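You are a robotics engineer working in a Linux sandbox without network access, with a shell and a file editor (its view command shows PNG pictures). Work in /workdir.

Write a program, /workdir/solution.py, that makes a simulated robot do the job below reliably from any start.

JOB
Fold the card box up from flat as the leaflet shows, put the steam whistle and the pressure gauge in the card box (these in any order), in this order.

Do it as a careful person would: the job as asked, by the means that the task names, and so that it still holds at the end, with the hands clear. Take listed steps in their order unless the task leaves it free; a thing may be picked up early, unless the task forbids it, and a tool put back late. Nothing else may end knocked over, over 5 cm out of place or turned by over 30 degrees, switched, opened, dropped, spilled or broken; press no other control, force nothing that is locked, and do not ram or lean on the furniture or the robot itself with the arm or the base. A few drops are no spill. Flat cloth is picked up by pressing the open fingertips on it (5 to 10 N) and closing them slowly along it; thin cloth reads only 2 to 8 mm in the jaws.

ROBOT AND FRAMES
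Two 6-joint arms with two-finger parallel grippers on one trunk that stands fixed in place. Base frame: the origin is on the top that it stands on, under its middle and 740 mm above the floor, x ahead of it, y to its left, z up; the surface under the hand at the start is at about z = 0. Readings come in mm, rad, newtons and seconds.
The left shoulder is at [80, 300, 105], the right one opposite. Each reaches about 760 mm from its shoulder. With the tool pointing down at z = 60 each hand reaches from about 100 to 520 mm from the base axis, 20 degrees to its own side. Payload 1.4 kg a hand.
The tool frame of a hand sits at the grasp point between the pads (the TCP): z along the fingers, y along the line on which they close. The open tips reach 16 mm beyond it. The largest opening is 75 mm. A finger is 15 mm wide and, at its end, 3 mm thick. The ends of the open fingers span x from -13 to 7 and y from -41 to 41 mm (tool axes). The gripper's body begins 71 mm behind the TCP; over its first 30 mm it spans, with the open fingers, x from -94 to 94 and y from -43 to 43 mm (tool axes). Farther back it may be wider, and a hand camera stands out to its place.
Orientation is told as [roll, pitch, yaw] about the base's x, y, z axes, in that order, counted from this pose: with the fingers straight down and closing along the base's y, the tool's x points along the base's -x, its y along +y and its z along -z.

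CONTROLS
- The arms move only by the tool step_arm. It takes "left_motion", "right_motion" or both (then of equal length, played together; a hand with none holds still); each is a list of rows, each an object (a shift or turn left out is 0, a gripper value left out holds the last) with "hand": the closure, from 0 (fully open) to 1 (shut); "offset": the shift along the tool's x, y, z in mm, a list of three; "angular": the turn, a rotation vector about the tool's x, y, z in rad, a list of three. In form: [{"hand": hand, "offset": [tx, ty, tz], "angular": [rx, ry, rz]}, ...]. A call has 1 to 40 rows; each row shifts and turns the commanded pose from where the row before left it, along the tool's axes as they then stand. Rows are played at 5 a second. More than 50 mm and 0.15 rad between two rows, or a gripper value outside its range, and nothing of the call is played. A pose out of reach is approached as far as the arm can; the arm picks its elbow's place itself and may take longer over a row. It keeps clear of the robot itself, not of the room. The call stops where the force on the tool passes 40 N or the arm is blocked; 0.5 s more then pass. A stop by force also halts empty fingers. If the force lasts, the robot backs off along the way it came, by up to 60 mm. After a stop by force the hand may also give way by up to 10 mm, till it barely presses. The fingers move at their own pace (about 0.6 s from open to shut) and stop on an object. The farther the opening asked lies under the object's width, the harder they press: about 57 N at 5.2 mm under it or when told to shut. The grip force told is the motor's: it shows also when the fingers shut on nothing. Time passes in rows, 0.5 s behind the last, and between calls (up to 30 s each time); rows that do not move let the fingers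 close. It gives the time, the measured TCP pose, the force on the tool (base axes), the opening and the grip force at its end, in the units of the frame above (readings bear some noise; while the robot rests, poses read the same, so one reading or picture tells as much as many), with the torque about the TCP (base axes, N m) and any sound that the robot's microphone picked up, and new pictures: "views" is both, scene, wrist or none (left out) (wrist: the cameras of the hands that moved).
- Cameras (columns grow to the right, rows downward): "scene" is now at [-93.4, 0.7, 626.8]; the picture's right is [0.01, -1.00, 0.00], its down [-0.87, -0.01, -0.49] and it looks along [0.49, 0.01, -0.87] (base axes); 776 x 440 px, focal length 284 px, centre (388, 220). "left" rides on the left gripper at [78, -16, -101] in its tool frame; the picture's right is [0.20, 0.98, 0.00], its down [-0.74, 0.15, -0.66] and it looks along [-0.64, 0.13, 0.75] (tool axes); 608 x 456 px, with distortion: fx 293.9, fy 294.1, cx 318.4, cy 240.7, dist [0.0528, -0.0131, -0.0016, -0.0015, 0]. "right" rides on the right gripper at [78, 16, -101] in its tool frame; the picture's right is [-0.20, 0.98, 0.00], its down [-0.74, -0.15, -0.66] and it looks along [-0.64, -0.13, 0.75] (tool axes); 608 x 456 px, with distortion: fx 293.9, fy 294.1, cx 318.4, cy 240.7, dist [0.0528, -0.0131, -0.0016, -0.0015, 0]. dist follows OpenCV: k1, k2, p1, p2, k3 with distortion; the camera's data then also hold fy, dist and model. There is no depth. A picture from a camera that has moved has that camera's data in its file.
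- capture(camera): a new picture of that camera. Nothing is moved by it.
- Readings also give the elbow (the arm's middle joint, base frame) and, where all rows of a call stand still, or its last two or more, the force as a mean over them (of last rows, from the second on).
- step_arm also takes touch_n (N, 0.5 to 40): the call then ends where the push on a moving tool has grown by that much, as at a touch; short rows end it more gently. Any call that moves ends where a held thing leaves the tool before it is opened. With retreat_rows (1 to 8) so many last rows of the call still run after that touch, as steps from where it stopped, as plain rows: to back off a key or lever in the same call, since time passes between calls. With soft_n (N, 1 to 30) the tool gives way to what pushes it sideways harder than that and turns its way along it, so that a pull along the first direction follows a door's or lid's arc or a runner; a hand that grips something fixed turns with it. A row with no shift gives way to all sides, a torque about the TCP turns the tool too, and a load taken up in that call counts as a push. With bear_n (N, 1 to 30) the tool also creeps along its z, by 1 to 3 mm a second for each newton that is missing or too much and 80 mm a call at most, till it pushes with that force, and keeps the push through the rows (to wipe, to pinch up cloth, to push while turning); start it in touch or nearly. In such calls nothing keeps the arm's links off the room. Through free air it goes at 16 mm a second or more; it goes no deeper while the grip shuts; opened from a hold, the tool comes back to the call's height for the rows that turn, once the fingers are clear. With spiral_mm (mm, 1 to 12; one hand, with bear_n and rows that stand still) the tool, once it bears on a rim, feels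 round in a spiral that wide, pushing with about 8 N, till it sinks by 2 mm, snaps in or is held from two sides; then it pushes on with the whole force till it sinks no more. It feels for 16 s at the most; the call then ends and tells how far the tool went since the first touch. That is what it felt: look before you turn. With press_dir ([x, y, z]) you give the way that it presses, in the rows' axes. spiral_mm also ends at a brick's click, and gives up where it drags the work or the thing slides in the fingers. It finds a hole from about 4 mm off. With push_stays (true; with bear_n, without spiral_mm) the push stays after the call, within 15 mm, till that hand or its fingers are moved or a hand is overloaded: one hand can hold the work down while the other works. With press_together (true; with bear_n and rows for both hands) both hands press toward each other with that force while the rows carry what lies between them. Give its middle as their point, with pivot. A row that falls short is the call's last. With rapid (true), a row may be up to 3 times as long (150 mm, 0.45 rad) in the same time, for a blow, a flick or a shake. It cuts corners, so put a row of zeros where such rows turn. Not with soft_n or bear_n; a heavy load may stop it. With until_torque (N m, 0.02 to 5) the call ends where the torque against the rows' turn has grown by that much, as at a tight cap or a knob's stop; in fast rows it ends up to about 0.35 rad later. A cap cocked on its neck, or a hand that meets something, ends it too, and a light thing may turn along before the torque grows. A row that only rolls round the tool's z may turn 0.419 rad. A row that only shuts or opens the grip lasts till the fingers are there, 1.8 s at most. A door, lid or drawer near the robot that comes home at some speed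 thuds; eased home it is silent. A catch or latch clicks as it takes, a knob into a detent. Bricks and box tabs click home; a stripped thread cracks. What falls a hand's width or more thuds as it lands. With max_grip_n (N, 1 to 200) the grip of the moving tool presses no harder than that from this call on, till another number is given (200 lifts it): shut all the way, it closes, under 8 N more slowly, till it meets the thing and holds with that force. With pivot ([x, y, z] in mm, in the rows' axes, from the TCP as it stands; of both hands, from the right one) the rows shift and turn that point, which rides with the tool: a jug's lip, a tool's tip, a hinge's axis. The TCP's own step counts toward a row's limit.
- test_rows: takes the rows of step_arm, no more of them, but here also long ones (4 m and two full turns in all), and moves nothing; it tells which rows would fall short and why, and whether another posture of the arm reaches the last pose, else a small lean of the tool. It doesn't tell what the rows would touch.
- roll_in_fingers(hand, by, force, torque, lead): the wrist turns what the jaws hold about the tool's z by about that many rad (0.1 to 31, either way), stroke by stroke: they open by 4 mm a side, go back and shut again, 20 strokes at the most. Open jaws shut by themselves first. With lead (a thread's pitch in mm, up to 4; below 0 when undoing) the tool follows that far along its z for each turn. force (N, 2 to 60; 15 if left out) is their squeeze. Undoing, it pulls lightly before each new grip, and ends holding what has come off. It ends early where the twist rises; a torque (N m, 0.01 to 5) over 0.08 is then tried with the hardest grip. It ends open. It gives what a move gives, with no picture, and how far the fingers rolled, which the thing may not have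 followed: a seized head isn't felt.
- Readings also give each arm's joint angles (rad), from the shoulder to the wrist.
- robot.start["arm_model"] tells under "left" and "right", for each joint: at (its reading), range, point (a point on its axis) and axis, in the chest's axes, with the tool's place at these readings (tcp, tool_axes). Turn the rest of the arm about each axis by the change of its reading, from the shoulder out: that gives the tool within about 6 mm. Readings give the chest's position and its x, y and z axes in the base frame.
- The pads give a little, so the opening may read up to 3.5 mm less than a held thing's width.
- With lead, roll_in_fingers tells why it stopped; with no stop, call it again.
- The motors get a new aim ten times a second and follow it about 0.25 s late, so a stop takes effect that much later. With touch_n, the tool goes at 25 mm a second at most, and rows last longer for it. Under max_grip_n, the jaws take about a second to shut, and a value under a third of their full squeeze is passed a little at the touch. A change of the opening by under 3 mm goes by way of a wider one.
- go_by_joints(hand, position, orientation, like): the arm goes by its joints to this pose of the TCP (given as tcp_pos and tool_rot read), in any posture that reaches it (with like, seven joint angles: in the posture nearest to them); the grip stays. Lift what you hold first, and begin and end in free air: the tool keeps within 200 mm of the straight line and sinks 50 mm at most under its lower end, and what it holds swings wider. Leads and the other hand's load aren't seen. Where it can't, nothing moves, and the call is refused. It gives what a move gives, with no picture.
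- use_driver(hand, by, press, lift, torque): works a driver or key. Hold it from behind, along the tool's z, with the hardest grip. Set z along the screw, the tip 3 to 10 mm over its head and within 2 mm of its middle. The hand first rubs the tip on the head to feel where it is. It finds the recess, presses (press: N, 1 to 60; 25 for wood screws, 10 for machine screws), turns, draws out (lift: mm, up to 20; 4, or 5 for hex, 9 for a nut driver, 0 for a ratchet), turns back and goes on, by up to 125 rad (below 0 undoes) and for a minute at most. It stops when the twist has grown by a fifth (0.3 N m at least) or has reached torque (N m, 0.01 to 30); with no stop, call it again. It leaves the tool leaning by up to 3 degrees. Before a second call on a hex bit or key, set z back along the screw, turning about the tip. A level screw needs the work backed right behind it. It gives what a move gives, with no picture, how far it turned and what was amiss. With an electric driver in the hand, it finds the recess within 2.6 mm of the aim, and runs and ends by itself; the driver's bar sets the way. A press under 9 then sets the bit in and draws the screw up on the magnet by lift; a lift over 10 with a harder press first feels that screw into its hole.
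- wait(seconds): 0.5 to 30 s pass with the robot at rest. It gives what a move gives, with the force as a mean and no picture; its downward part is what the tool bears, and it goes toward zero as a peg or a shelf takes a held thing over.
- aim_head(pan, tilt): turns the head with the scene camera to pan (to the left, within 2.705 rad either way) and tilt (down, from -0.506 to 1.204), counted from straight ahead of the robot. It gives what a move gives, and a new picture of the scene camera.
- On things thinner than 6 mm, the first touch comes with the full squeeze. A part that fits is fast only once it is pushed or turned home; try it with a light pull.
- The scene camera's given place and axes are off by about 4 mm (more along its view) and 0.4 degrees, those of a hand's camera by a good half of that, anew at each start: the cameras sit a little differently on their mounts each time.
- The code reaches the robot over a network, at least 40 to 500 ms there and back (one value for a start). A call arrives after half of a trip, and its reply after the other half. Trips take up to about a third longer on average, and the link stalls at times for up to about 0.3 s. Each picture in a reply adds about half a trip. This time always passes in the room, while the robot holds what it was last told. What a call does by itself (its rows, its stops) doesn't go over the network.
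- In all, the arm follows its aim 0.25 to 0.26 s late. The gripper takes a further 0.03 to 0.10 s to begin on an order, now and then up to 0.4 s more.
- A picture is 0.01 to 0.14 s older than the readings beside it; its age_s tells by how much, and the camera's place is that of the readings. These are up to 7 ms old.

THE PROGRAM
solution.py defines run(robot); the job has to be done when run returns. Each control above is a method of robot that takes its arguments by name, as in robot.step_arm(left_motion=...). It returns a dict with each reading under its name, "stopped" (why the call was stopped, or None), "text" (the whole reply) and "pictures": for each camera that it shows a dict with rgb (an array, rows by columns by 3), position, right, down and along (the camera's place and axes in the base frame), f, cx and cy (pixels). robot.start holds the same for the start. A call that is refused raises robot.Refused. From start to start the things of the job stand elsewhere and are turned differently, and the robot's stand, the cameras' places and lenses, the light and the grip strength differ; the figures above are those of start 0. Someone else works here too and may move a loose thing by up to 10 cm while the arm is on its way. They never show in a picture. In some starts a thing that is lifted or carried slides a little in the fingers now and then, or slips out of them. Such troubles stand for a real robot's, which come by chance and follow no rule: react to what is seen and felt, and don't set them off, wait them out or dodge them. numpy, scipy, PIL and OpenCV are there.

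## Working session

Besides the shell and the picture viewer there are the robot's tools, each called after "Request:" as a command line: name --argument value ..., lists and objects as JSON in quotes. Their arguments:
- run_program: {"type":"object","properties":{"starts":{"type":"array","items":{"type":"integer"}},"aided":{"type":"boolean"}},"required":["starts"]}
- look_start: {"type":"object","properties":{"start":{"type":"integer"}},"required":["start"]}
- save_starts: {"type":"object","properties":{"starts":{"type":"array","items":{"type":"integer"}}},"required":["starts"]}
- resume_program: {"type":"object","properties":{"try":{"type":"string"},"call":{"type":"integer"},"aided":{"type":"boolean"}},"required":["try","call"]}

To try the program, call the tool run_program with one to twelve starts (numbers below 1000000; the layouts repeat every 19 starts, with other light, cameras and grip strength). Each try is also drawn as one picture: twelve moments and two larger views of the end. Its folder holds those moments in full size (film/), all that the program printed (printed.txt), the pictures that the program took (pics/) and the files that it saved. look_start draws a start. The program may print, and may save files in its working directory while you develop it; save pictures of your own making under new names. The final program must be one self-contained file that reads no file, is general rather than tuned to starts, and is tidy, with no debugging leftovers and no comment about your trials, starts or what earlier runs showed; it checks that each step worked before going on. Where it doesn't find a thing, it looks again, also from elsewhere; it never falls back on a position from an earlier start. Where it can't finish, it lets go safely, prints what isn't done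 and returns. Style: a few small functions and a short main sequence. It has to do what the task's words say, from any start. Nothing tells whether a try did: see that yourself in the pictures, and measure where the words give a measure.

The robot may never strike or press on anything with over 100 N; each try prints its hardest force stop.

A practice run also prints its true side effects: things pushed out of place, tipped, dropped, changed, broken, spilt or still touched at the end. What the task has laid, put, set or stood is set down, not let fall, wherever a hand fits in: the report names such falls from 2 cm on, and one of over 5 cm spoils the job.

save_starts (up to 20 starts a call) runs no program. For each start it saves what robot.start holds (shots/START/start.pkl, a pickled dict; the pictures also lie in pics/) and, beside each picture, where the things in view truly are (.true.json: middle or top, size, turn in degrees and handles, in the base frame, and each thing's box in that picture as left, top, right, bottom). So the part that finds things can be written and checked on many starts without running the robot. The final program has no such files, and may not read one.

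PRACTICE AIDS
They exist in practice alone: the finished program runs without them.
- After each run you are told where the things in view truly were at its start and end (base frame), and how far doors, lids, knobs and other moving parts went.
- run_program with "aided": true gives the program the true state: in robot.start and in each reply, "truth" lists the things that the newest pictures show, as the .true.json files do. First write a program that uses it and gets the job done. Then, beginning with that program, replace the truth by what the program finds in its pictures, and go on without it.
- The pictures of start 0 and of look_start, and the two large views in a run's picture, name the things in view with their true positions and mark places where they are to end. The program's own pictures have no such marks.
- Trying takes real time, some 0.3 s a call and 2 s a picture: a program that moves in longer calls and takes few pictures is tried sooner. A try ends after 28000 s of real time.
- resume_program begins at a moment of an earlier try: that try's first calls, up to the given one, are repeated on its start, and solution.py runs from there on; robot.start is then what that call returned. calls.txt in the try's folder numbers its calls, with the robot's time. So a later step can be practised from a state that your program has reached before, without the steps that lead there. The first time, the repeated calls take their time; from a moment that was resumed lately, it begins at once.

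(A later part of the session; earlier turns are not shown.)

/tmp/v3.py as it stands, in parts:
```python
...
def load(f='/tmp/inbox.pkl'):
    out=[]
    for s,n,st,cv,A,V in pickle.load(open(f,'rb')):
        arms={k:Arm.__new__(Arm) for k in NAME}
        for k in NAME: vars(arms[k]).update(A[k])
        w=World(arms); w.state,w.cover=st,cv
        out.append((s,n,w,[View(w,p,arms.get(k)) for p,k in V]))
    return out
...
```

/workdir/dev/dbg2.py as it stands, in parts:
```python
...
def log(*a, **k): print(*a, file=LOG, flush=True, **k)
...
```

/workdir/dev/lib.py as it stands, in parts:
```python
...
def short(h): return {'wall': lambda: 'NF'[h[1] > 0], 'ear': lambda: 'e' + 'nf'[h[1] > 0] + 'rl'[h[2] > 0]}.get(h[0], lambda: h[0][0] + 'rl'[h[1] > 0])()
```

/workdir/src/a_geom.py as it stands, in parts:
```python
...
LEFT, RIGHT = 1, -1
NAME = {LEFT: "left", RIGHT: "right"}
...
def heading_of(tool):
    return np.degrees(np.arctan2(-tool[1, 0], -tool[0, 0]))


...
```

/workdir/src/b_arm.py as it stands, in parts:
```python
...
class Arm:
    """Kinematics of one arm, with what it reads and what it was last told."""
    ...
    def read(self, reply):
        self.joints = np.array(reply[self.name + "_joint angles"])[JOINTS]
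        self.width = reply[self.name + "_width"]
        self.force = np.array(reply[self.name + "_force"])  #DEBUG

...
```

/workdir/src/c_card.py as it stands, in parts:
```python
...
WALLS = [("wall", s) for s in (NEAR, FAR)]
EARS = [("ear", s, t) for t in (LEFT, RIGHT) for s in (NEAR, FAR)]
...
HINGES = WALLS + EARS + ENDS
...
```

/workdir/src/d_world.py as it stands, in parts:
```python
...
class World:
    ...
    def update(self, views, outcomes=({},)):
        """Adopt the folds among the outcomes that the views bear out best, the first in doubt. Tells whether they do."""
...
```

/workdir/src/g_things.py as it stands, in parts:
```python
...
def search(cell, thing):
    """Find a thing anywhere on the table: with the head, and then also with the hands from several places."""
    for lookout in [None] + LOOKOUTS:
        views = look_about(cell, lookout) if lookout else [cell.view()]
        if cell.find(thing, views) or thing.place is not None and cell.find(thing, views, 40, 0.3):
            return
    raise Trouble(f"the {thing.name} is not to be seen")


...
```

Request:
run_program --starts '[43,44,48,42,52,53,55,56]' --aided true

```text
start 43: the program ran to its end; ended at 804 s after 445 calls; force stops 0; side effects: none; picture: runs/047_start43/film.png
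truly, at the start (base frame, mm): card box middle [319.0, 90.0, 2.0], turned -61.0 degrees; steam whistle middle [224.0, 328.0, 14.0], turned 126.0 degrees; card box inside top [322.0, 92.0, 3.0], turned -61.0 degrees; pressure gauge middle [380.0, -356.0, 12.0], turned -128.0 degrees; card box left back ear middle [336.0, 233.0, 2.0], turned to 0.0 degrees (shut 90.0, open 0.0); card box back wall middle [394.0, 132.0, 2.0], turned to 0.0 degrees (shut 90.0, open 0.0); card box left wall top middle [249.0, 217.0, 2.0], turned to 0.0 degrees (shut 90.0, open 0.0); card box left outer wall middle [262.0, 193.0, 2.0], turned to 0.0 degrees (shut 90.0, open 0.0); card box left inner wall middle [236.0, 241.0, 2.0], turned to 0.0 degrees (shut 90.0, open 0.0); card box right inner wall middle [401.0, -60.0, 2.0], turned to 0.0 degrees (shut 90.0, open 0.0); card box left front ear middle [188.0, 152.0, 2.0], turned to 0.0 degrees (shut 90.0, open 0.0); card box right wall top middle [389.0, -37.0, 2.0], turned to 0.0 degrees (shut 90.0, open 0.0); card box right front ear middle [301.0, -53.0, 2.0], turned to 0.0 degrees (shut 90.0, open 0.0); card box right back ear middle [449.0, 29.0, 2.0], turned to 0.0 degrees (shut 90.0, open 0.0); card box right outer wall middle [375.0, -13.0, 2.0], turned to 0.0 degrees (shut 90.0, open 0.0); card box front wall middle [244.0, 49.0, 2.0], turned to 0.0 degrees (shut 90.0, open 0.0)
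truly, at the end (base frame, mm): card box middle [263.0, -1.0, 1.0], turned -89.0 degrees; steam whistle middle [291.0, 6.0, 17.0], turned 0.0 degrees; card box inside top [267.0, -1.0, 3.0], turned -89.0 degrees; pressure gauge middle [233.0, -12.0, 14.0], turned -23.0 degrees; card box right wall top middle [264.0, -91.0, 49.0], turned to 93.5 degrees (shut 90.0, open 0.0); card box left wall top middle [262.0, 89.0, 49.0], turned to 92.6 degrees (shut 90.0, open 0.0); card box right outer wall middle [264.0, -94.0, 26.0], turned to 89.4 degrees (shut 90.0, open 0.0); card box left outer wall middle [262.0, 93.0, 26.0], turned to 89.4 degrees (shut 90.0, open 0.0); card box right inner wall middle [264.0, -87.0, 25.0], turned to 85.6 degrees (shut 90.0, open 0.0); card box left inner wall middle [262.0, 86.0, 26.0], turned to 86.5 degrees (shut 90.0, open 0.0); card box back wall middle [325.0, 0.0, 26.0], turned to 89.0 degrees (shut 90.0, open 0.0); card box front wall middle [201.0, -1.0, 26.0], turned to 88.8 degrees (shut 90.0, open 0.0); box leaflet middle [582.0, 9.0, 133.0], turned -79.0 degrees; brass bonnet middle [205.0, 705.0, 39.0], turned 90.0 degrees
truly, parts that move: card box left back ear turns from 90 (shut) to 0 (open) degrees: 0 at the start, -73.2 to 159.6 on the way, 89.5 at the end; card box back wall turns from 90 (shut) to 0 (open) degrees: 0 at the start, 0 to 160.1 on the way, 89 at the end; card box left wall top turns from 90 (shut) to 0 (open) degrees: 0 at the start, -0.3 to 98.5 on the way, 92.6 at the end; card box left outer wall turns from 90 (shut) to 0 (open) degrees: 0 at the start, -0.1 to 91.6 on the way, 89.4 at the end; card box left inner wall turns from 90 (shut) to 0 (open) degrees: 0 at the start, -0.2 to 110.6 on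 the way, 86.5 at the end; card box right inner wall turns from 90 (shut) to 0 (open) degrees: 0 at the start, 0 to 111.2 on the way, 85.6 at the end; card box left front ear turns from 90 (shut) to 0 (open) degrees: 0 at the start, -75.2 to 159.1 on the way, 89.5 at the end; card box right wall top turns from 90 (shut) to 0 (open) degrees: 0 at the start, -0.7 to 99 on the way, 93.5 at the end

start 44: the program ran to its end; ended at 842 s after 466 calls; force stops 1, the hardest at 40 N; side effects: none; picture: runs/047_start44/film.png
truly, at the start (base frame, mm): card box middle [282.0, 194.0, 2.0], turned 120.0 degrees; steam whistle middle [164.0, 412.0, 14.0], turned 78.0 degrees; card box inside top [279.0, 192.0, 3.0], turned 120.0 degrees; pressure gauge middle [277.0, -83.0, 12.0], turned -44.0 degrees; brass bonnet middle [205.0, 905.0, 39.0], turned 90.0 degrees; card box right inner wall middle [196.0, 342.0, 2.0], turned to 0.0 degrees (shut 90.0, open 0.0); card box right front ear middle [297.0, 337.0, 2.0], turned to 0.0 degrees (shut 90.0, open 0.0); card box right wall top middle [210.0, 319.0, 2.0], turned to 0.0 degrees (shut 90.0, open 0.0); card box right outer wall middle [223.0, 295.0, 2.0], turned to 0.0 degrees (shut 90.0, open 0.0); card box left inner wall middle [368.0, 45.0, 2.0], turned to 0.0 degrees (shut 90.0, open 0.0); card box left wall top middle [355.0, 68.0, 2.0], turned to 0.0 degrees (shut 90.0, open 0.0); card box left back ear middle [268.0, 50.0, 2.0], turned to 0.0 degrees (shut 90.0, open 0.0); card box right back ear middle [151.0, 253.0, 2.0], turned to 0.0 degrees (shut 90.0, open 0.0); card box left outer wall middle [341.0, 92.0, 2.0], turned to 0.0 degrees (shut 90.0, open 0.0); card box front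 wall middle [356.0, 237.0, 2.0], turned to 0.0 degrees (shut 90.0, open 0.0); box leaflet middle [594.0, 107.0, 133.0], turned -88.0 degrees
truly, at the end (base frame, mm): card box middle [260.0, 0.0, 1.0], turned 92.0 degrees; steam whistle middle [232.0, 0.0, 17.0], turned 0.0 degrees; card box inside top [256.0, -1.0, 3.0], turned 92.0 degrees; pressure gauge middle [286.0, -6.0, 14.0], turned 28.0 degrees; card box left wall top middle [263.0, -91.0, 49.0], turned to 91.1 degrees (shut 90.0, open 0.0); card box left outer wall middle [263.0, -94.0, 26.0], turned to 89.4 degrees (shut 90.0, open 0.0); card box right wall top middle [256.0, 90.0, 49.0], turned to 93.5 degrees (shut 90.0, open 0.0); card box left inner wall middle [263.0, -87.0, 26.0], turned to 88.1 degrees (shut 90.0, open 0.0); card box left back ear middle [228.0, -92.0, 25.0], turned to 89.5 degrees (shut 90.0, open 0.0); card box right outer wall middle [256.0, 93.0, 26.0], turned to 89.4 degrees (shut 90.0, open 0.0); card box right inner wall middle [256.0, 86.0, 25.0], turned to 85.7 degrees (shut 90.0, open 0.0); card box front wall middle [321.0, 2.0, 26.0], turned to 89.6 degrees (shut 90.0, open 0.0); card box back wall middle [197.0, -3.0, 26.0], turned to 88.3 degrees (shut 90.0, open 0.0); box leaflet middle [594.0, 107.0, 133.0], turned -88.0 degrees
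truly, parts that move: card box right inner wall turns from 90 (shut) to 0 (open) degrees: 0 at the start, 0 to 110.9 on the way, 85.7 at the end; card box right front ear turns from 90 (shut) to 0 (open) degrees: 0 at the start, -77.5 to 163.5 on the way, 89.5 at the end; card box right wall top turns from 90 (shut) to 0 (open) degrees: 0 at the start, 0 to 98.6 on the way, 93.5 at the end; card box right outer wall turns from 90 (shut) to 0 (open) degrees: 0 at the start, -0.2 to 91.5 on the way, 89.4 at the end; card box left inner wall turns from 90 (shut) to 0 (open) degrees: 0 at the start, -0.2 to 110.9 on the way, 88.1 at the end; card box left wall top turns from 90 (shut) to 0 (open) degrees: 0 at the start, 0 to 98.7 on the way, 91.1 at the end; card box left back ear turns from 90 (shut) to 0 (open) degrees: 0 at the start, -73.3 to 159.3 on the way, 89.5 at the end; card box right back ear turns from 90 (shut) to 0 (open) degrees: 0 at the start, -73.3 to 159.3 on the way, 89.5 at the end

start 48: the program ran to its end; ended at 436 s after 245 calls; force stops 2, the hardest at 44 N; side effects: none; picture: runs/047_start48/film.png
truly, at the start (base frame, mm): card box middle [266.0, -48.0, 2.0], turned 77.0 degrees; steam whistle middle [401.0, 269.0, 14.0], turned 136.0 degrees; card box inside top [262.0, -47.0, 3.0], turned 77.0 degrees; pressure gauge middle [406.0, -393.0, 12.0], turned 114.0 degrees; card box left front ear middle [322.0, -181.0, 2.0], turned to 0.0 degrees (shut 90.0, open 0.0); card box left inner wall middle [227.0, -216.0, 2.0], turned to 0.0 degrees (shut 90.0, open 0.0); card box right inner wall middle [305.0, 119.0, 2.0], turned to 0.0 degrees (shut 90.0, open 0.0); card box left wall top middle [234.0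, -189.0, 2.0], turned to 0.0 degrees (shut 90.0, open 0.0); card box left outer wall middle [240.0, -163.0, 2.0], turned to 0.0 degrees (shut 90.0, open 0.0); card box right wall top middle [299.0, 93.0, 2.0], turned to 0.0 degrees (shut 90.0, open 0.0); card box front wall middle [350.0, -68.0, 2.0], turned to 0.0 degrees (shut 90.0, open 0.0); card box right front ear middle [375.0, 47.0, 2.0], turned to 0.0 degrees (shut 90.0, open 0.0); card box right outer wall middle [293.0, 66.0, 2.0], turned to 0.0 degrees (shut 90.0, open 0.0); card box right back ear middle [210.0, 84.0, 2.0], turned to 0.0 degrees (shut 90.0, open 0.0); card box left back ear middle [158.0, -143.0, 2.0], turned to 0.0 degrees (shut 90.0, open 0.0); box leaflet middle [588.0, 1.0, 133.0], turned -91.0 degrees
truly, at the end (base frame, mm): card box middle [237.0, -6.0, 2.0], turned 81.0 degrees; steam whistle middle [349.0, 310.0, 14.0], turned 126.0 degrees; card box inside top [233.0, -5.0, 3.0], turned 81.0 degrees; pressure gauge middle [406.0, -393.0, 12.0], turned 114.0 degrees; card box right inner wall middle [264.0, 163.0, 2.0], turned to 0.0 degrees (shut 90.0, open 0.0); card box left front ear middle [297.0, -128.0, 24.0], turned to -38.9 degrees (shut 90.0, open 0.0); card box left inner wall middle [210.0, -175.0, 5.0], turned to 8.5 degrees (shut 90.0, open 0.0); card box right wall top middle [260.0, 137.0, 2.0], turned to 0.1 degrees (shut 90.0, open 0.0); card box left wall top middle [214.0, -149.0, 2.0], turned to -1.3 degrees (shut 90.0, open 0.0); card box left outer wall middle [218.0, -122.0, 2.0], turned to 0.2 degrees (shut 90.0, open 0.0); card box right outer wall middle [256.0, 110.0, 2.0], turned to 0.2 degrees (shut 90.0, open 0.0); card box right front ear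 middle [332.0, 91.0, 24.0], turned to -38.6 degrees (shut 90.0, open 0.0); card box right back ear middle [177.0, 116.0, 24.0], turned to -39.0 degrees (shut 90.0, open 0.0); card box left back ear middle [142.0, -103.0, 24.0], turned to -39.0 degrees (shut 90.0, open 0.0); card box front wall middle [298.0, -16.0, 26.0], turned to 89.0 degrees (shut 90.0, open 0.0); card box back wall middle [176.0, 4.0, 26.0], turned to 90.0 degrees (shut 90.0, open 0.0)
truly, parts that move: card box left front ear turns from 90 (shut) to 0 (open) degrees: 0 at the start, -77.6 to 0.1 on the way, -38.9 at the end; card box left inner wall turns from 90 (shut) to 0 (open) degrees: 0 at the start, 0 to 31.7 on the way, 8.5 at the end; card box right inner wall turns from 90 (shut) to 0 (open) degrees: 0 at the start, 0 to 0.1 on the way, 0 at the end; card box left wall top turns from 90 (shut) to 0 (open) degrees: 0 at the start, -1.8 to 7.7 on the way, -1.3 at the end; card box left outer wall turns from 90 (shut) to 0 (open) degrees: 0 at the start, -0.2 to 0.6 on the way, 0.2 at the end; card box right wall top turns from 90 (shut) to 0 (open) degrees: 0 at the start, 0 to 0.3 on the way, 0.1 at the end; card box front wall turns from 90 (shut) to 0 (open) degrees: 0 at the start, 0 to 160.8 on the way, 89 at the end; card box right front ear turns from 90 (shut) to 0 (open) degrees: 0 at the start, -77.6 to 0.1 on the way, -38.6 at the end
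Stopped: an ear would not fold. Not done: folding the box, putting the whistle and the gauge in

start 42: the program ran to its end; ended at 886 s after 509 calls; force stops 0; side effects: none; picture: runs/047_start42/film.png
truly, at the start (base frame, mm): card box middle [265.0, -60.0, 2.0], turned -18.0 degrees; steam whistle middle [350.0, 212.0, 14.0], turned -61.0 degrees; card box inside top [267.0, -57.0, 3.0], turned -18.0 degrees; pressure gauge middle [383.0, -317.0, 12.0], turned 111.0 degrees; card box right front ear middle [351.0, -176.0, 2.0], turned to 0.0 degrees (shut 90.0, open 0.0); card box right inner wall middle [429.0, -113.0, 2.0], turned to 0.0 degrees (shut 90.0, open 0.0); card box right wall top middle [403.0, -105.0, 2.0], turned to 0.0 degrees (shut 90.0, open 0.0); card box right outer wall middle [377.0, -96.0, 2.0], turned to 0.0 degrees (shut 90.0, open 0.0); card box front wall middle [239.0, -142.0, 2.0], turned to 0.0 degrees (shut 90.0, open 0.0); card box right back ear middle [402.0, -16.0, 2.0], turned to 0.0 degrees (shut 90.0, open 0.0); box leaflet middle [568.0, -34.0, 133.0], turned -88.0 degrees; card box back wall middle [292.0, 21.0, 2.0], turned to 0.0 degrees (shut 90.0, open 0.0); card box left back ear middle [180.0, 56.0, 2.0], turned to 0.0 degrees (shut 90.0, open 0.0); card box left front ear middle [128.0, -105.0, 2.0], turned to 0.0 degrees (shut 90.0, open 0.0); card box left outer wall middle [154.0, -24.0, 2.0], turned to 0.0 degrees (shut 90.0, open 0.0); card box left wall top middle [128.0, -16.0, 2.0], turned to 0.0 degrees (shut 90.0, open 0.0)
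truly, at the end (base frame, mm): card box middle [252.0, 16.0, 1.0], turned -89.0 degrees; steam whistle middle [226.0, 15.0, 17.0], turned -177.0 degrees; card box inside top [256.0, 16.0, 3.0], turned -89.0 degrees; pressure gauge middle [278.0, 26.0, 14.0], turned 163.0 degrees; card box left wall top middle [251.0, 106.0, 49.0], turned to 93.3 degrees (shut 90.0, open 0.0); card box left outer wall middle [251.0, 110.0, 26.0], turned to 89.4 degrees (shut 90.0, open 0.0); card box left inner wall middle [251.0, 103.0, 25.0], turned to 85.8 degrees (shut 90.0, open 0.0); card box right wall top middle [254.0, -74.0, 49.0], turned to 92.4 degrees (shut 90.0, open 0.0); card box right outer wall middle [254.0, -77.0, 26.0], turned to 89.4 degrees (shut 90.0, open 0.0); card box right inner wall middle [254.0, -70.0, 26.0], turned to 86.7 degrees (shut 90.0, open 0.0); card box right front ear middle [218.0, -75.0, 26.0], turned to 89.5 degrees (shut 90.0, open 0.0); card box back wall middle [314.0, 17.0, 26.0], turned to 89.3 degrees (shut 90.0, open 0.0); card box front wall middle [190.0, 15.0, 26.0], turned to 87.1 degrees (shut 90.0, open 0.0); box leaflet middle [568.0, -34.0, 133.0], turned -88.0 degrees
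truly, parts that move: card box right front ear turns from 90 (shut) to 0 (open) degrees: 0 at the start, -50.2 to 150.1 on the way, 89.5 at the end; card box right inner wall turns from 90 (shut) to 0 (open) degrees: 0 at the start, 0 to 110.4 on the way, 86.7 at the end; card box right wall top turns from 90 (shut) to 0 (open) degrees: 0 at the start, -0.1 to 98.1 on the way, 92.4 at the end; card box right outer wall turns from 90 (shut) to 0 (open) degrees: 0 at the start, -0.2 to 90.6 on the way, 89.4 at the end; card box front wall turns from 90 (shut) to 0 (open) degrees: 0 at the start, 0 to 152.2 on the way, 87.1 at the end; card box right back ear turns from 90 (shut) to 0 (open) degrees: 0 at the start, -78.9 to 165.1 on the way, 89.5 at the end; card box back wall turns from 90 (shut) to 0 (open) degrees: 0 at the start, -0.1 to 161.1 on the way, 89.3 at the end; card box left back ear turns from 90 (shut) to 0 (open) degrees: 0 at the start, -78.9 to 156 on the way, 89.5 at the end

start 52: the program ran to its end; ended at 260 s after 141 calls; force stops 0; side effects: none; picture: runs/047_start52/film.png
truly, at the start (base frame, mm): card box middle [260.0, 81.0, 2.0], turned 125.0 degrees; steam whistle middle [446.0, 265.0, 14.0], turned 82.0 degrees; card box inside top [256.0, 78.0, 3.0], turned 125.0 degrees; pressure gauge middle [199.0, -224.0, 12.0], turned -82.0 degrees; card box right front ear middle [261.0, 225.0, 2.0], turned to 0.0 degrees (shut 90.0, open 0.0); card box front wall middle [330.0, 130.0, 2.0], turned to 0.0 degrees (shut 90.0, open 0.0); card box right outer wall middle [192.0, 176.0, 2.0], turned to 0.0 degrees (shut 90.0, open 0.0); card box left inner wall middle [359.0, -60.0, 2.0], turned to 0.0 degrees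 (shut 90.0, open 0.0); card box right wall top middle [176.0, 199.0, 2.0], turned to 0.0 degrees (shut 90.0, open 0.0); card box right inner wall middle [161.0, 221.0, 2.0], turned to 0.0 degrees (shut 90.0, open 0.0); card box left front ear middle [396.0, 34.0, 2.0], turned to 0.0 degrees (shut 90.0, open 0.0); card box left wall top middle [343.0, -38.0, 2.0], turned to 0.0 degrees (shut 90.0, open 0.0); card box left back ear middle [258.0, -64.0, 2.0], turned to 0.0 degrees (shut 90.0, open 0.0); box leaflet middle [570.0, -34.0, 133.0], turned -71.0 degrees; card box left outer wall middle [328.0, -15.0, 2.0], turned to 0.0 degrees (shut 90.0, open 0.0); card box right back ear middle [123.0, 127.0, 2.0], turned to 0.0 degrees (shut 90.0, open 0.0)
truly, at the end (base frame, mm): card box middle [260.0, 81.0, 2.0], turned 125.0 degrees; steam whistle middle [446.0, 265.0, 14.0], turned 82.0 degrees; card box inside top [256.0, 78.0, 3.0], turned 125.0 degrees; pressure gauge middle [199.0, -224.0, 12.0], turned -82.0 degrees; card box right front ear middle [261.0, 225.0, 2.0], turned to 0.0 degrees (shut 90.0, open 0.0); card box right wall top middle [176.0, 199.0, 2.0], turned to 0.0 degrees (shut 90.0, open 0.0); card box right inner wall middle [161.0, 221.0, 2.0], turned to 0.0 degrees (shut 90.0, open 0.0); card box right outer wall middle [192.0, 176.0, 2.0], turned to 0.0 degrees (shut 90.0, open 0.0); card box front wall middle [330.0, 130.0, 2.0], turned to 0.0 degrees (shut 90.0, open 0.0); card box left back ear middle [258.0, -64.0, 2.0], turned to 0.0 degrees (shut 90.0, open 0.0); card box right back ear middle [123.0, 127.0, 2.0], turned to 0.0 degrees (shut 90.0, open 0.0); card box left inner wall middle [359.0, -60.0, 2.0], turned to 0.0 degrees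 (shut 90.0, open 0.0); card box left wall top middle [343.0, -38.0, 2.0], turned to 0.0 degrees (shut 90.0, open 0.0); card box left front ear middle [396.0, 34.0, 2.0], turned to 0.0 degrees (shut 90.0, open 0.0); card box left outer wall middle [328.0, -15.0, 2.0], turned to 0.0 degrees (shut 90.0, open 0.0); card box back wall middle [190.0, 31.0, 2.0], turned to 0.0 degrees (shut 90.0, open 0.0)
truly, parts that move: card box right front ear turns from 90 (shut) to 0 (open) degrees: 0 at the start, 0 to 0 on the way, 0 at the end; card box front wall turns from 90 (shut) to 0 (open) degrees: 0 at the start, 0 to 0 on the way, 0 at the end; card box right outer wall turns from 90 (shut) to 0 (open) degrees: 0 at the start, 0 to 0 on the way, 0 at the end; card box left inner wall turns from 90 (shut) to 0 (open) degrees: 0 at the start, 0 to 0 on the way, 0 at the end; card box right wall top turns from 90 (shut) to 0 (open) degrees: 0 at the start, 0 to 0 on the way, 0 at the end; card box right inner wall turns from 90 (shut) to 0 (open) degrees: 0 at the start, 0 to 0 on the way, 0 at the end; card box left front ear turns from 90 (shut) to 0 (open) degrees: 0 at the start, 0 to 0 on the way, 0 at the end; card box left wall top turns from 90 (shut) to 0 (open) degrees: 0 at the start, 0 to 0 on the way, 0 at the end
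Stopped: the pressure gauge would not go to its place. Not done: making room, folding the box, putting the whistle and the gauge in

start 53: the program ran to its end; ended at 802 s after 456 calls; force stops 1, the hardest at 40 N; side effects: none; picture: runs/047_start53/film.png
truly, at the start (base frame, mm): card box middle [233.0, 8.0, 2.0], turned 107.0 degrees; steam whistle middle [365.0, 311.0, 14.0], turned -45.0 degrees; card box inside top [229.0, 7.0, 3.0], turned 107.0 degrees; pressure gauge middle [310.0, -278.0, 12.0], turned -6.0 degrees; card box left inner wall middle [283.0, -156.0, 2.0], turned to 0.0 degrees (shut 90.0, open 0.0); box leaflet middle [488.0, -70.0, 133.0], turned -92.0 degrees; card box left wall top middle [275.0, -130.0, 2.0], turned to 0.0 degrees (shut 90.0, open 0.0); card box left front ear middle [347.0, -79.0, 2.0], turned to 0.0 degrees (shut 90.0, open 0.0); card box left outer wall middle [267.0, -104.0, 2.0], turned to 0.0 degrees (shut 90.0, open 0.0); card box right front ear middle [280.0, 145.0, 2.0], turned to 0.0 degrees (shut 90.0, open 0.0); card box left back ear middle [186.0, -128.0, 2.0], turned to 0.0 degrees (shut 90.0, open 0.0); card box right inner wall middle [183.0, 173.0, 2.0], turned to 0.0 degrees (shut 90.0, open 0.0); card box right wall top middle [191.0, 147.0, 2.0], turned to 0.0 degrees (shut 90.0, open 0.0); card box right outer wall middle [199.0, 121.0, 2.0], turned to 0.0 degrees (shut 90.0, open 0.0); card box front wall middle [315.0, 33.0, 2.0], turned to 0.0 degrees (shut 90.0, open 0.0); card box back wall middle [151.0, -17.0, 2.0], turned to 0.0 degrees (shut 90.0, open 0.0)
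truly, at the end (base frame, mm): card box middle [227.0, -38.0, 2.0], turned 90.0 degrees; steam whistle middle [365.0, 311.0, 14.0], turned -45.0 degrees; card box inside top [223.0, -38.0, 3.0], turned 90.0 degrees; pressure gauge middle [309.0, -392.0, 12.0], turned -133.0 degrees; card box left inner wall middle [227.0, -203.0, 24.0], turned to 21.7 degrees (shut 90.0, open 0.0); card box left wall top middle [227.0, -182.0, 8.0], turned to 10.5 degrees (shut 90.0, open 0.0); card box left front ear middle [261.0, -130.0, 24.0], turned to 85.1 degrees (shut 90.0, open 0.0); card box left outer wall middle [227.0, -155.0, 4.0], turned to 6.5 degrees (shut 90.0, open 0.0); card box left back ear middle [189.0, -135.0, 27.0], turned to 73.7 degrees (shut 90.0, open 0.0); card box right wall top middle [227.0, 53.0, 49.0], turned to 91.2 degrees (shut 90.0, open 0.0); card box right outer wall middle [227.0, 56.0, 26.0], turned to 89.4 degrees (shut 90.0, open 0.0); card box front wall middle [288.0, -38.0, 26.0], turned to 90.5 degrees (shut 90.0, open 0.0); card box right inner wall middle [227.0, 49.0, 26.0], turned to 87.9 degrees (shut 90.0, open 0.0); card box right back ear middle [190.0, 53.0, 27.0], turned to 89.5 degrees (shut 90.0, open 0.0); box leaflet middle [490.0, -69.0, 133.0], turned -92.0 degrees; card box back wall middle [163.0, -37.0, 26.0], turned to 84.8 degrees (shut 90.0, open 0.0)
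truly, parts that move: card box left inner wall turns from 90 (shut) to 0 (open) degrees: 0 at the start, 0 to 49.4 on the way, 21.7 at the end; card box left wall top turns from 90 (shut) to 0 (open) degrees: 0 at the start, -1.6 to 21.2 on the way, 10.5 at the end; card box left front ear turns from 90 (shut) to 0 (open) degrees: 0 at the start, -78.9 to 163.9 on the way, 85.1 at the end; card box left outer wall turns from 90 (shut) to 0 (open) degrees: 0 at the start, -0.2 to 6.7 on the way, 6.5 at the end; card box right front ear turns from 90 (shut) to 0 (open) degrees: 0 at the start, -78.9 to 163.3 on the way, 89.5 at the end; card box left back ear turns from 90 (shut) to 0 (open) degrees: 0 at the start, -78.8 to 155.2 on the way, 73.7 at the end; card box right inner wall turns from 90 (shut) to 0 (open) degrees: 0 at the start, -0.8 to 110.7 on the way, 87.9 at the end; card box right wall top turns from 90 (shut) to 0 (open) degrees: 0 at the start, 0 to 98.9 on the way, 91.2 at the end
Stopped: an end wall would not fold. Not done: folding the box, putting the whistle and the gauge in

start 55: the program ran to its end; ended at 333 s after 175 calls; force stops 0; side effects: none; picture: runs/047_start55/film.png
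truly, at the start (base frame, mm): card box middle [398.0, -71.0, 2.0], turned -108.0 degrees; steam whistle middle [253.0, 229.0, 14.0], turned -43.0 degrees; card box inside top [401.0, -72.0, 3.0], turned -108.0 degrees; pressure gauge middle [186.0, -236.0, 12.0], turned -96.0 degrees; card box right inner wall middle [344.0, -234.0, 2.0], turned to 0.0 degrees (shut 90.0, open 0.0); card box right back ear middle [441.0, -209.0, 2.0], turned to 0.0 degrees (shut 90.0, open 0.0); card box right wall top middle [352.0, -209.0, 2.0], turned to 0.0 degrees (shut 90.0, open 0.0); card box right outer wall middle [361.0, -183.0, 2.0], turned to 0.0 degrees (shut 90.0, open 0.0); card box right front ear middle [281.0, -156.0, 2.0], turned to 0.0 degrees (shut 90.0, open 0.0); card box left inner wall middle [452.0, 92.0, 2.0], turned to 0.0 degrees (shut 90.0, open 0.0); card box back wall middle [479.0, -98.0, 2.0], turned to 0.0 degrees (shut 90.0, open 0.0); card box left front ear middle [354.0, 66.0, 2.0], turned to 0.0 degrees (shut 90.0, open 0.0); card box left wall top middle [443.0, 66.0, 2.0], turned to 0.0 degrees (shut 90.0, open 0.0); card box left outer wall middle [435.0, 40.0, 2.0], turned to 0.0 degrees (shut 90.0, open 0.0); card box front wall middle [316.0, -44.0, 2.0], turned to 0.0 degrees (shut 90.0, open 0.0); box leaflet middle [637.0, -69.0, 133.0], turned -91.0 degrees
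truly, at the end (base frame, mm): card box middle [398.0, -71.0, 2.0], turned -108.0 degrees; steam whistle middle [292.0, 290.0, 14.0], turned -68.0 degrees; card box inside top [401.0, -72.0, 3.0], turned -108.0 degrees; pressure gauge middle [186.0, -236.0, 12.0], turned -96.0 degrees; card box right inner wall middle [344.0, -234.0, 2.0], turned to 0.0 degrees (shut 90.0, open 0.0); card box right wall top middle [352.0, -209.0, 2.0], turned to 0.0 degrees (shut 90.0, open 0.0); card box right outer wall middle [361.0, -183.0, 2.0], turned to 0.0 degrees (shut 90.0, open 0.0); card box right front ear middle [281.0, -156.0, 2.0], turned to 0.0 degrees (shut 90.0, open 0.0); card box right back ear middle [441.0, -209.0, 2.0], turned to 0.0 degrees (shut 90.0, open 0.0); card box left front ear middle [354.0, 66.0, 2.0], turned to 0.0 degrees (shut 90.0, open 0.0); card box front wall middle [316.0, -44.0, 2.0], turned to 0.0 degrees (shut 90.0, open 0.0); card box left inner wall middle [452.0, 92.0, 2.0], turned to 0.0 degrees (shut 90.0, open 0.0); card box back wall middle [479.0, -98.0, 2.0], turned to 0.0 degrees (shut 90.0, open 0.0); card box left wall top middle [443.0, 66.0, 2.0], turned to 0.0 degrees (shut 90.0, open 0.0); card box left outer wall middle [435.0, 40.0, 2.0], turned to 0.0 degrees (shut 90.0, open 0.0); card box left back ear middle [514.0, 13.0, 2.0], turned to 0.0 degrees (shut 90.0, open 0.0)
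truly, parts that move: card box right inner wall turns from 90 (shut) to 0 (open) degrees: 0 at the start, 0 to 0 on the way, 0 at the end; card box right back ear turns from 90 (shut) to 0 (open) degrees: 0 at the start, 0 to 0 on the way, 0 at the end; card box right wall top turns from 90 (shut) to 0 (open) degrees: 0 at the start, 0 to 0 on the way, 0 at the end; card box right outer wall turns from 90 (shut) to 0 (open) degrees: 0 at the start, 0 to 0 on the way, 0 at the end; card box right front ear turns from 90 (shut) to 0 (open) degrees: 0 at the start, 0 to 0 on the way, 0 at the end; card box left inner wall turns from 90 (shut) to 0 (open) degrees: 0 at the start, 0 to 0 on the way, 0 at the end; card box back wall turns from 90 (shut) to 0 (open) degrees: 0 at the start, 0 to 0 on the way, 0 at the end; card box left front ear turns from 90 (shut) to 0 (open) degrees: 0 at the start, 0 to 0 on the way, 0 at the end
Stopped: the pressure gauge would not go to its place. Not done: making room, folding the box, putting the whistle and the gauge in

start 56: the program ran to its end; ended at 1071 s after 534 calls; force stops 2, the hardest at 40 N; side effects: none; picture: runs/047_start56/film.png
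truly, at the start (base frame, mm): card box middle [234.0, 42.0, 2.0], turned -59.0 degrees; steam whistle middle [361.0, 258.0, 14.0], turned 136.0 degrees; card box inside top [238.0, 45.0, 3.0], turned -59.0 degrees; pressure gauge middle [193.0, -176.0, 12.0], turned 24.0 degrees; card box left back ear middle [245.0, 186.0, 2.0], turned to 0.0 degrees (shut 90.0, open 0.0); card box right inner wall middle [323.0, -104.0, 2.0], turned to 0.0 degrees (shut 90.0, open 0.0); card box back wall middle [307.0, 87.0, 2.0], turned to 0.0 degrees (shut 90.0, open 0.0); card box right wall top middle [309.0, -81.0, 2.0], turned to 0.0 degrees (shut 90.0, open 0.0); card box right outer wall middle [295.0, -58.0, 2.0], turned to 0.0 degrees (shut 90.0, open 0.0); card box right front ear middle [223.0, -101.0, 2.0], turned to 0.0 degrees (shut 90.0, open 0.0); card box left wall top middle [159.0, 166.0, 2.0], turned to 0.0 degrees (shut 90.0, open 0.0); card box left outer wall middle [173.0, 143.0, 2.0], turned to 0.0 degrees (shut 90.0, open 0.0); card box left inner wall middle [145.0, 189.0, 2.0], turned to 0.0 degrees (shut 90.0, open 0.0); card box right back ear middle [367.0, -14.0, 2.0], turned to 0.0 degrees (shut 90.0, open 0.0); box leaflet middle [575.0, -37.0, 133.0], turned -102.0 degrees; card box left front ear middle [101.0, 98.0, 2.0], turned to 0.0 degrees (shut 90.0, open 0.0)
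truly, at the end (base frame, mm): card box middle [261.0, 2.0, 1.0], turned -90.0 degrees; steam whistle middle [237.0, 4.0, 17.0], turned -1.0 degrees; card box inside top [265.0, 2.0, 3.0], turned -90.0 degrees; pressure gauge middle [290.0, -34.0, 14.0], turned 27.0 degrees; card box right wall top middle [261.0, -88.0, 49.0], turned to 90.2 degrees (shut 90.0, open 0.0); card box left wall top middle [261.0, 93.0, 49.0], turned to 93.3 degrees (shut 90.0, open 0.0); card box right outer wall middle [261.0, -91.0, 26.0], turned to 89.4 degrees (shut 90.0, open 0.0); card box right inner wall middle [261.0, -84.0, 26.0], turned to 88.9 degrees (shut 90.0, open 0.0); card box left inner wall middle [261.0, 89.0, 25.0], turned to 85.8 degrees (shut 90.0, open 0.0); card box right front ear middle [226.0, -88.0, 25.0], turned to 89.5 degrees (shut 90.0, open 0.0); card box back wall middle [323.0, 2.0, 26.0], turned to 90.6 degrees (shut 90.0, open 0.0); card box front wall middle [199.0, 3.0, 26.0], turned to 88.9 degrees (shut 90.0, open 0.0); box leaflet middle [575.0, -37.0, 133.0], turned -102.0 degrees
truly, parts that move: card box left back ear turns from 90 (shut) to 0 (open) degrees: 0 at the start, -78.9 to 160.6 on the way, 89.5 at the end; card box right inner wall turns from 90 (shut) to 0 (open) degrees: 0 at the start, -0.3 to 109.1 on the way, 88.9 at the end; card box back wall turns from 90 (shut) to 0 (open) degrees: 0 at the start, 0 to 161.2 on the way, 90.6 at the end; card box right wall top turns from 90 (shut) to 0 (open) degrees: 0 at the start, -0.3 to 98.5 on the way, 90.2 at the end; card box right outer wall turns from 90 (shut) to 0 (open) degrees: 0 at the start, -0.2 to 90.6 on the way, 89.4 at the end; card box right front ear turns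 from 90 (shut) to 0 (open) degrees: 0 at the start, -69.4 to 156.3 on the way, 89.5 at the end; card box left wall top turns from 90 (shut) to 0 (open) degrees: 0 at the start, -0.1 to 98.5 on the way, 93.3 at the end; card box left outer wall turns from 90 (shut) to 0 (open) degrees: 0 at the start, -0.2 to 91 on the way, 89.4 at the end
```

```bash
cd /workdir; for s in 52 55; do echo == $s; grep -E 'plan|TROUBLE|STOP' runs/047_start$s/log.txt | tail -5 | sed 's/ | .*W=/ W=/; s/Trouble(//' | cut -c1-130; done; for s in 48 53; do echo == $s; grep -E 'TROUBLE|unsound|WRONG|MARK|slid' runs/047_start$s/log.txt | tail -12 | sed 's/ | .*box=/ box=/; s/ W=.*//; s/Trouble(//' | cut -c1-150; done
```

```text
== 52
[STOP right hand out of reach, approached as far as the arm can] 230s #124 W=446,265,14,82,0 G=199,-224,12,-82,0
[plan 13 right h130 p15 g75 [ 320.  -340.     3.1]] 233s #128 W=446,265,14,82,0 G=199,-224,12,-82,0
[STOP right hand out of reach, approached as far as the arm can] 245s #131 W=446,265,14,82,0 G=199,-224,12,-82,0
[TROUBLE 'right hand out of reach, approached as far as the arm can') pick_up>come_above>move] 245s #131 W=446,265,14,82,0 G=199,-
[TROUBLE 'right hand out of reach, approached as far as the arm can') carry>pick_up>come_above] 247s #133 W=446,265,14,82,0 G=199,
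== 55
[STOP right hand out of reach, approached as far as the arm can] 313s #161 W=292,290,14,-68,0 G=186,-236,12,-96,0
[TROUBLE 'right hand out of reach, approached as far as the arm can') pick_up>feel_down>move] 313s #161 W=292,290,14,-68,0 G=186,-
[STOP right hand out of reach, approached as far as the arm can] 316s #163 W=292,290,14,-68,0 G=186,-236,12,-96,0
[TROUBLE 'right hand out of reach, approached as far as the arm can') carry>pick_up>feel_down] 317s #164 W=292,290,14,-68,0 G=186,
[STOP right hand out of reach, approached as far as the arm can] 321s #167 W=292,290,14,-68,0 G=186,-236,12,-96,0
== 48
[TROUBLE Moved() pick_up>come_above] 36s #12 box=266,-48,2,77,0
MARK cleared 14 42s
[free slid] 68s #31 box=266,-10,2,85,0
[free slid] 88s #48 box=265,-4,2,87,0
[TROUBLE 'stopped in row 13 (left hand): the force on the tool passed i <lambda>>lay_down>go] 291s #164 box=247,-6,2,85,0
MARK walls 194 343s
[TROUBLE 'right hand out of reach, approached as far as the arm can') <lambda>>lift_end>fork] 366s #206 box=240,-6,2,80,0
[TROUBLE "a pose is out of the right arm's reach") <lambda>>fold_ear>go] 382s #216 box=239,-8,2,80,0
[TROUBLE "a pose is out of the right arm's reach") <lambda>>fold_ear>go] 397s #224 box=239,-8,2,80,0
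[TROUBLE "a pose is out of the right arm's reach") <lambda>>fold_ear>go] 410s #231 box=238,-7,2,81,0
[TROUBLE "a pose is out of the right arm's reach") <lambda>>fold_ear>go] 424s #238 box=237,-7,2,81,0
== 53
MARK cleared 32 73s
[free slid] 99s #49 box=255,-2,2,94,0
[free slid] 116s #66 box=257,2,2,91,0
[free slid] 347s #222 box=258,1,2,91,0
MARK walls 247 396s
[TROUBLE 'stopped in row 10 (left hand): the force on the tool passed i <lambda>>lift_end>fork] 443s #275 box=257,1,2,91,0
[TROUBLE 'left hand out of reach, approached as far as the arm can') <lambda>>lift_end>fork] 528s #317 box=254,3,2,92,0
[TROUBLE 'left hand out of reach, approached as far as the arm can') <lambda>>lift_end>fork] 558s #338 box=241,-17,2,91,0
MARK ears 365 612s
```

```bash
cd /workdir; sed -n '/MARK walls/,$p' runs/047_start53/log.txt | sed 's/ N=[^|]* \(ol\|tl\|il\|or\|tr\|ir\)=/ \1=/; s/ W=.*ERR/ ERR/; s/ W=.*//; s/Trouble(//; s/stopped in row//' | grep -vE 'over|low|seat|drag|wipe|top\]|home|SOUND|an ear' | cut -c1-150; cat > /tmp/v10.py <<'E'
exec(open('/workdir/dev/lib.py').read())
import sys
for d in sorted(glob.glob('/workdir/runs/04[5-9]*')):
    R=pickle.load(open(d+'/rec.pkl','rb')); last=None
    for i,x in enumerate(R):
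        k=[k for k in x['r'] if 'out of reach' in k]
        if k:
            s=LEFT if k[0].startswith('left') else RIGHT; a=x['arms'][s]; arm=Arm.__new__(Arm); vars(arm).update(a)
            tip,tool=arm.tip(a['aim']); t=f"{d[-7:]} {x['n']} {NAME[s][0]} {tip.round()} h{heading_of(tool):.0f} {a['aim'].round(2)} {str(x['r'][k[0]])[:70]}"
            if last is None or np.abs(a['aim']-last).max()>0.25: print(t)
            last=a['aim']
print(arm.range.T)
E
python3 /tmp/v10.py
```

```text
MARK walls 247 396s
[ 8 (right hand): the held ] 417s #257 | r (-1,-166,19) e(-1,-12,4) F(0,-1,1) w=32 | ir=7 box=257,0,2,91,0
[rolled 34] 418s #258 | r (5,-151,6) e(5,3,-10) F(-1,-3,11) w=12 | ir=7 box=257,0,2,91,0
[free an end flap] 422s #262 | ir=6 box=257,0,2,91,0 ERR 
[rolled 34] 441s #274 | r (-1,-165,17) e(-1,-9,0) F(-1,-4,12) w=40 | ir=43 box=257,0,2,91,0
[STOP  10 (left hand): the force on the tool passed its limit ] 443s #275 | r (1,-174,27) e(1,-3,-38) F(0,-0,2) w=70 | ir=16 box=257,1,2,91,0
[TROUBLE ' 10 (left hand): the force on the tool passed i <lambda>>lift_end>fork] 443s #275 | ir=16 box=257,1,2,91,0
[STOP left hand out of reach, approached as far as the arm can] 528s #317 | l (-4,154,5) e(-4,-2,-11) F(-1,-0,10) w=31 | ir=16 box=254,3,2,92,0
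[TROUBLE 'left hand out of reach, approached as far as the arm can') <lambda>>lift_end>fork] 528s #317 | ir=16 box=254,3,2,92,0
[STOP left hand out of reach, approached as far as the arm can] 558s #338 | l (-3,161,11) e(-3,7,-4) F(1,3,15) w=47 | ir=16 box=241,-17,2,91,0
[TROUBLE 'left hand out of reach, approached as far as the arm can') <lambda>>lift_end>fork] 558s #338 | ir=16 box=241,-17,2,91,0
MARK ears 365 612s
[free an end wall] 629s #373 | ir=16 box=229,-37,2,90,0 ERR enr:+18
[free straight] 641s #379 | ir=16 box=229,-37,2,90,0 ERR enr:+18
[free straight] 651s #385 | ir=16 box=229,-37,2,90,0 ERR enr:+20 efr:+5
[ 5 (left hand): the held t] 667s #392 | l (-7,86,7) e(1,-1,-3) F(-1,-1,-0) w=19 | ir=16 box=229,-37,2,90,0
[free an inner wal] 700s #411 | ir=16 box=229,-38,2,90,0 ERR enr:+24 efr:+7
[free an end wall] 736s #427 | ir=17 box=228,-38,2,90,0 ERR enr:+22
[free an end wall] 753s #435 | ir=17 box=228,-38,2,90,0 ERR enr:+20
[free an end wall] 770s #443 | ir=18 box=228,-38,2,90,0 ERR enr:+18
[free an end wall] 787s #451 | ir=22 box=228,-38,2,90,0 ERR enr:+18 tr:+6 ir:-5
[free END] 802s #456 | F=90 enl=90 efl=90 enr=74 efr=85 ol=89 tl=91 il=88 or=6 tr=10 ir=22 box=227,-38,2,90,0 ERR enr:+18 tr:+6 ir:-5
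start40 229 r [ 232. -106.  -24.] h-10 [0.94 0.46 1.87 1.14 1.92 1.21] row 8 (row 8: the arm would meet the other arm; short by 4.0 mm and 0.
start48 206 r [ 224. -118.  -21.] h-13 [0.92 0.41 1.93 1.13 1.9  1.24] row 8 (row 8: the arm would meet the other arm; short by 3.0 mm and 0.
start52 13 r [ 202. -234.    9.] h44 [ 0.51 -0.19  2.41  0.94  1.58 -0.25] row 3 (row 3: the arm would meet the robot's body; short by 6.0 mm and
start52 15 r [ 204. -232.   95.] h44 [ 0.45 -0.46  2.22  1.2   1.51 -0.31] row 1 (row 1: the arm would meet the robot's body; short by 2.0 mm and
start52 28 r [ 201. -237.   12.] h43 [ 0.5  -0.2   2.4   0.95  1.58 -0.26] row 3 (row 3: the arm would meet the robot's body; short by 12.0 mm an
start52 30 r [ 204. -234.   95.] h45 [ 0.44 -0.46  2.22  1.21  1.51 -0.33] row 1 (row 1: the arm would meet the robot's body; short by 3.0 mm and
start52 43 r [ 202. -236.    9.] h43 [ 0.5  -0.19  2.41  0.94  1.58 -0.25] row 3 (row 3: the arm would meet the robot's body; short by 9.0 mm and
start52 45 r [ 203. -234.   95.] h45 [ 0.45 -0.47  2.22  1.21  1.51 -0.33] row 1 (row 1: the arm would meet the robot's body; short by 3.0 mm and
start52 88 r [ 203. -236.    9.] h42 [ 0.5  -0.19  2.41  0.94  1.58 -0.24] row 3 (row 3: the arm would meet the robot's body; short by 7.0 mm and
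start52 90 r [ 205. -234.   95.] h44 [ 0.44 -0.46  2.22  1.2   1.51 -0.32] row 1 (row 1: the arm would meet the robot's body; short by 3.0 mm and
start52 103 r [ 203. -237.    9.] h42 [ 0.49 -0.19  2.41  0.94  1.58 -0.24] row 2 (row 2: the arm would meet the robot's body; short by 4.0 mm and
start52 105 r [ 203. -234.   94.] h44 [ 0.45 -0.47  2.22  1.21  1.51 -0.32] row 1 (row 1: the arm would meet the robot's body; short by 2.0 mm and
start52 118 r [ 203. -235.    9.] h47 [ 0.52 -0.19  2.41  0.94  1.58 -0.29] row 3 (row 3: the arm would meet the robot's body; short by 8.0 mm and
start52 120 r [ 204. -234.   95.] h46 [ 0.45 -0.46  2.22  1.21  1.5  -0.35] row 1 (row 1: the arm would meet the robot's body; short by 3.0 mm and
start53 317 l [251. 116. -15.] h-2 [0.91 0.44 1.87 1.1  1.97 0.97] row 8 (row 8: the arm would meet the other arm; short by 3.0 mm and 0.
start55 51 r [ 192. -240.   47.] h30 [ 0.46 -0.28  2.32  1.12  1.58 -0.07] row 2 (row 2: the arm would meet the robot's body; short by 3.0 mm and
start55 79 r [ 192. -241.   12.] h29 [ 0.45 -0.24  2.43  0.96  1.58 -0.06] row 1 (row 1: the arm would meet the robot's body; short by 12.0 mm an
start55 81 r [ 193. -237.   94.] h31 [ 0.44 -0.5   2.24  1.22  1.55 -0.1 ] row 1 (row 1: the arm would meet the robot's body; short by 3.0 mm and
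start55 94 r [ 192. -241.   12.] h30 [ 0.46 -0.24  2.43  0.96  1.58 -0.07] row 1 (row 1: the arm would meet the robot's body; short by 11.0 mm an
start55 96 r [ 194. -238.   94.] h32 [ 0.43 -0.5   2.24  1.22  1.54 -0.12] row 1 (row 1: the arm would meet the robot's body; short by 3.0 mm and
start55 122 r [ 192. -241.   12.] h29 [ 0.45 -0.24  2.43  0.96  1.58 -0.06] row 1 (row 1: the arm would meet the robot's body; short by 12.0 mm an
start55 124 r [ 193. -237.   94.] h31 [ 0.44 -0.5   2.24  1.22  1.55 -0.1 ] row 1 (row 1: the arm would meet the robot's body; short by 2.0 mm and
start55 161 r [ 192. -242.   12.] h30 [ 0.45 -0.24  2.43  0.96  1.58 -0.08] row 1 (row 1: the arm would meet the robot's body; short by 12.0 mm an
start55 163 r [ 193. -238.   94.] h30 [ 0.44 -0.51  2.24  1.22  1.55 -0.09] row 1 (row 1: the arm would meet the robot's body; short by 3.0 mm and
[[-2.58 -1.54  0.03 -1.54  0.03 -2.06]
 [ 3.02  2.06  3.05  1.54  3.11  2.06]]
```

```bash
cd /workdir; cat > /tmp/v11.py <<'E'
exec(open('/workdir/dev/lib.py').read())
for d in sorted(glob.glob('/workdir/runs/04[6-9]*')):
    R=pickle.load(open(d+'/rec.pkl','rb')); L=open(d+'/log.txt').read().split('\n')
    ns=[int(re.search(r'#(\d+)',l)[1]) for l in L if l.startswith('[free an ear')]; ne=[int(re.search(r'#(\d+)',l)[1]) for l in L if l.startswith('[free an end wall')]
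    if not ne: continue
    def tr(h,n):
        return next((x['true'][0][h] for x in R[:n][::-1] if h in x['true'][0]),np.nan)
    s=d[-7:]
    for h in EARS:
        v=[(x['n'],x['true'][0][h]) for x in R if h in x['true'][0]]; pk=max(v,key=lambda t:t[1]); n1=min([n for n in ns if n>=pk[0]] or [pk[0]]); n2=(ne[0] if h[2]>0 else ne[1])-5
        s+=f" | {short(h)} {pk[1]:.0f}>{tr(h,n1):.0f}({R[n1]['state'][3+HINGES.index(h)]:.0f})>{tr(h,n2):.0f}({R[n2]['state'][3+HINGES.index(h)]:.0f})"
    print(s,f"N={tr(WALLS[0],ne[0]):.0f} F={tr(WALLS[1],ne[0]):.0f}")
R=pickle.load(open('/workdir/runs/047_start53/rec.pkl','rb')); last=None
for x in R[314:346]:
    b=x['true'][1]
    if b and (last is None or np.abs(np.array(b['centre'])-last).max()>2): print(x['n'],x['name'],b['centre'],np.round(x['r'].get('left_tcp_pos',0)),np.round(x['r'].get('right_tcp_pos',0)),x['r'].get('left_width')); last=np.array(b['centre'])
E
python3 /tmp/v11.py
```

```text
start38 | enl 160>85(86)>85(86) | efl 165>90(90)>90(89) | enr 154>82(81)>82(93) | efr 163>88(88)>88(87) N=83 F=83
start40 | enl 159>85(86)>85(85) | efl 169>90(90)>90(89) | enr 157>84(86)>84(92) | efr 166>89(85)>89(87) N=82 F=81
start41 | enl 163>86(86)>86(87) | efl 162>88(89)>88(88) | enr 157>84(79)>84(94) | efr 166>91(90)>90(90) N=84 F=83
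start43 | enl 160>85(86)>85(85) | efl 162>88(88)>88(88) | enr 153>82(82)>81(91) | efr 164>89(89)>89(89) N=83 F=82
start46 | enl 157>83(82)>83(84) | efl 164>89(89)>89(88) | enr 157>83(85)>83(95) | efr 165>89(84)>89(89) N=82 F=84
start47 | enl 160>85(80)>85(86) | efl 162>89(81)>89(82) | enr 156>82(86)>82(90) | efr 159>87(90)>87(93) N=84 F=82
start50 | enl 152>82(86)>82(81) | efl 164>91(91)>91(90) | enr 154>82(83)>82(93) | efr 167>93(92)>83(93) N=84 F=83
start51 | enl 154>82(86)>82(83) | efl 165>91(91)>91(90) | enr 161>86(86)>86(95) | efr 155>85(78)>85(85) N=83 F=83
start42 | enl 167>89(92)>89(89) | efl 156>85(77)>85(81) | enr 150>80(84)>77(92) | efr 165>90(89)>82(92) N=80 F=84
start43 | enl 159>85(86)>85(85) | efl 160>87(87)>87(86) | enr 152>81(83)>80(92) | efr 168>92(91)>91(91) N=82 F=82
start44 | enl 159>85(86)>85(85) | efl 164>87(87)>87(86) | enr 159>85(89)>85(90) | efr 163>88(88)>88(88) N=83 F=82
start53 | enl 159>85(86)>85(86) | efl 163>89(89)>89(88) | enr 155>83(84)>71(95) | efr 164>89(87)>84(84) N=84 F=85
start56 | enl 156>84(79)>84(84) | efl 161>89(89)>89(88) | enr 156>84(86)>82(91) | efr 154>85(88)>85(84) N=82 F=84
315 step_arm [254.0, 3.0, 2.0] [239. 156.  16.] [237. -58.  17.] 52.3
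321 go_by_joints [242.0, -17.0, 2.0] [238. 139. 103.] [234. -60.  99.] 74.8
342 go_by_joints [229.0, -37.0, 2.0] [227. 126. 102.] [222. -80. 100.] 74.6
```

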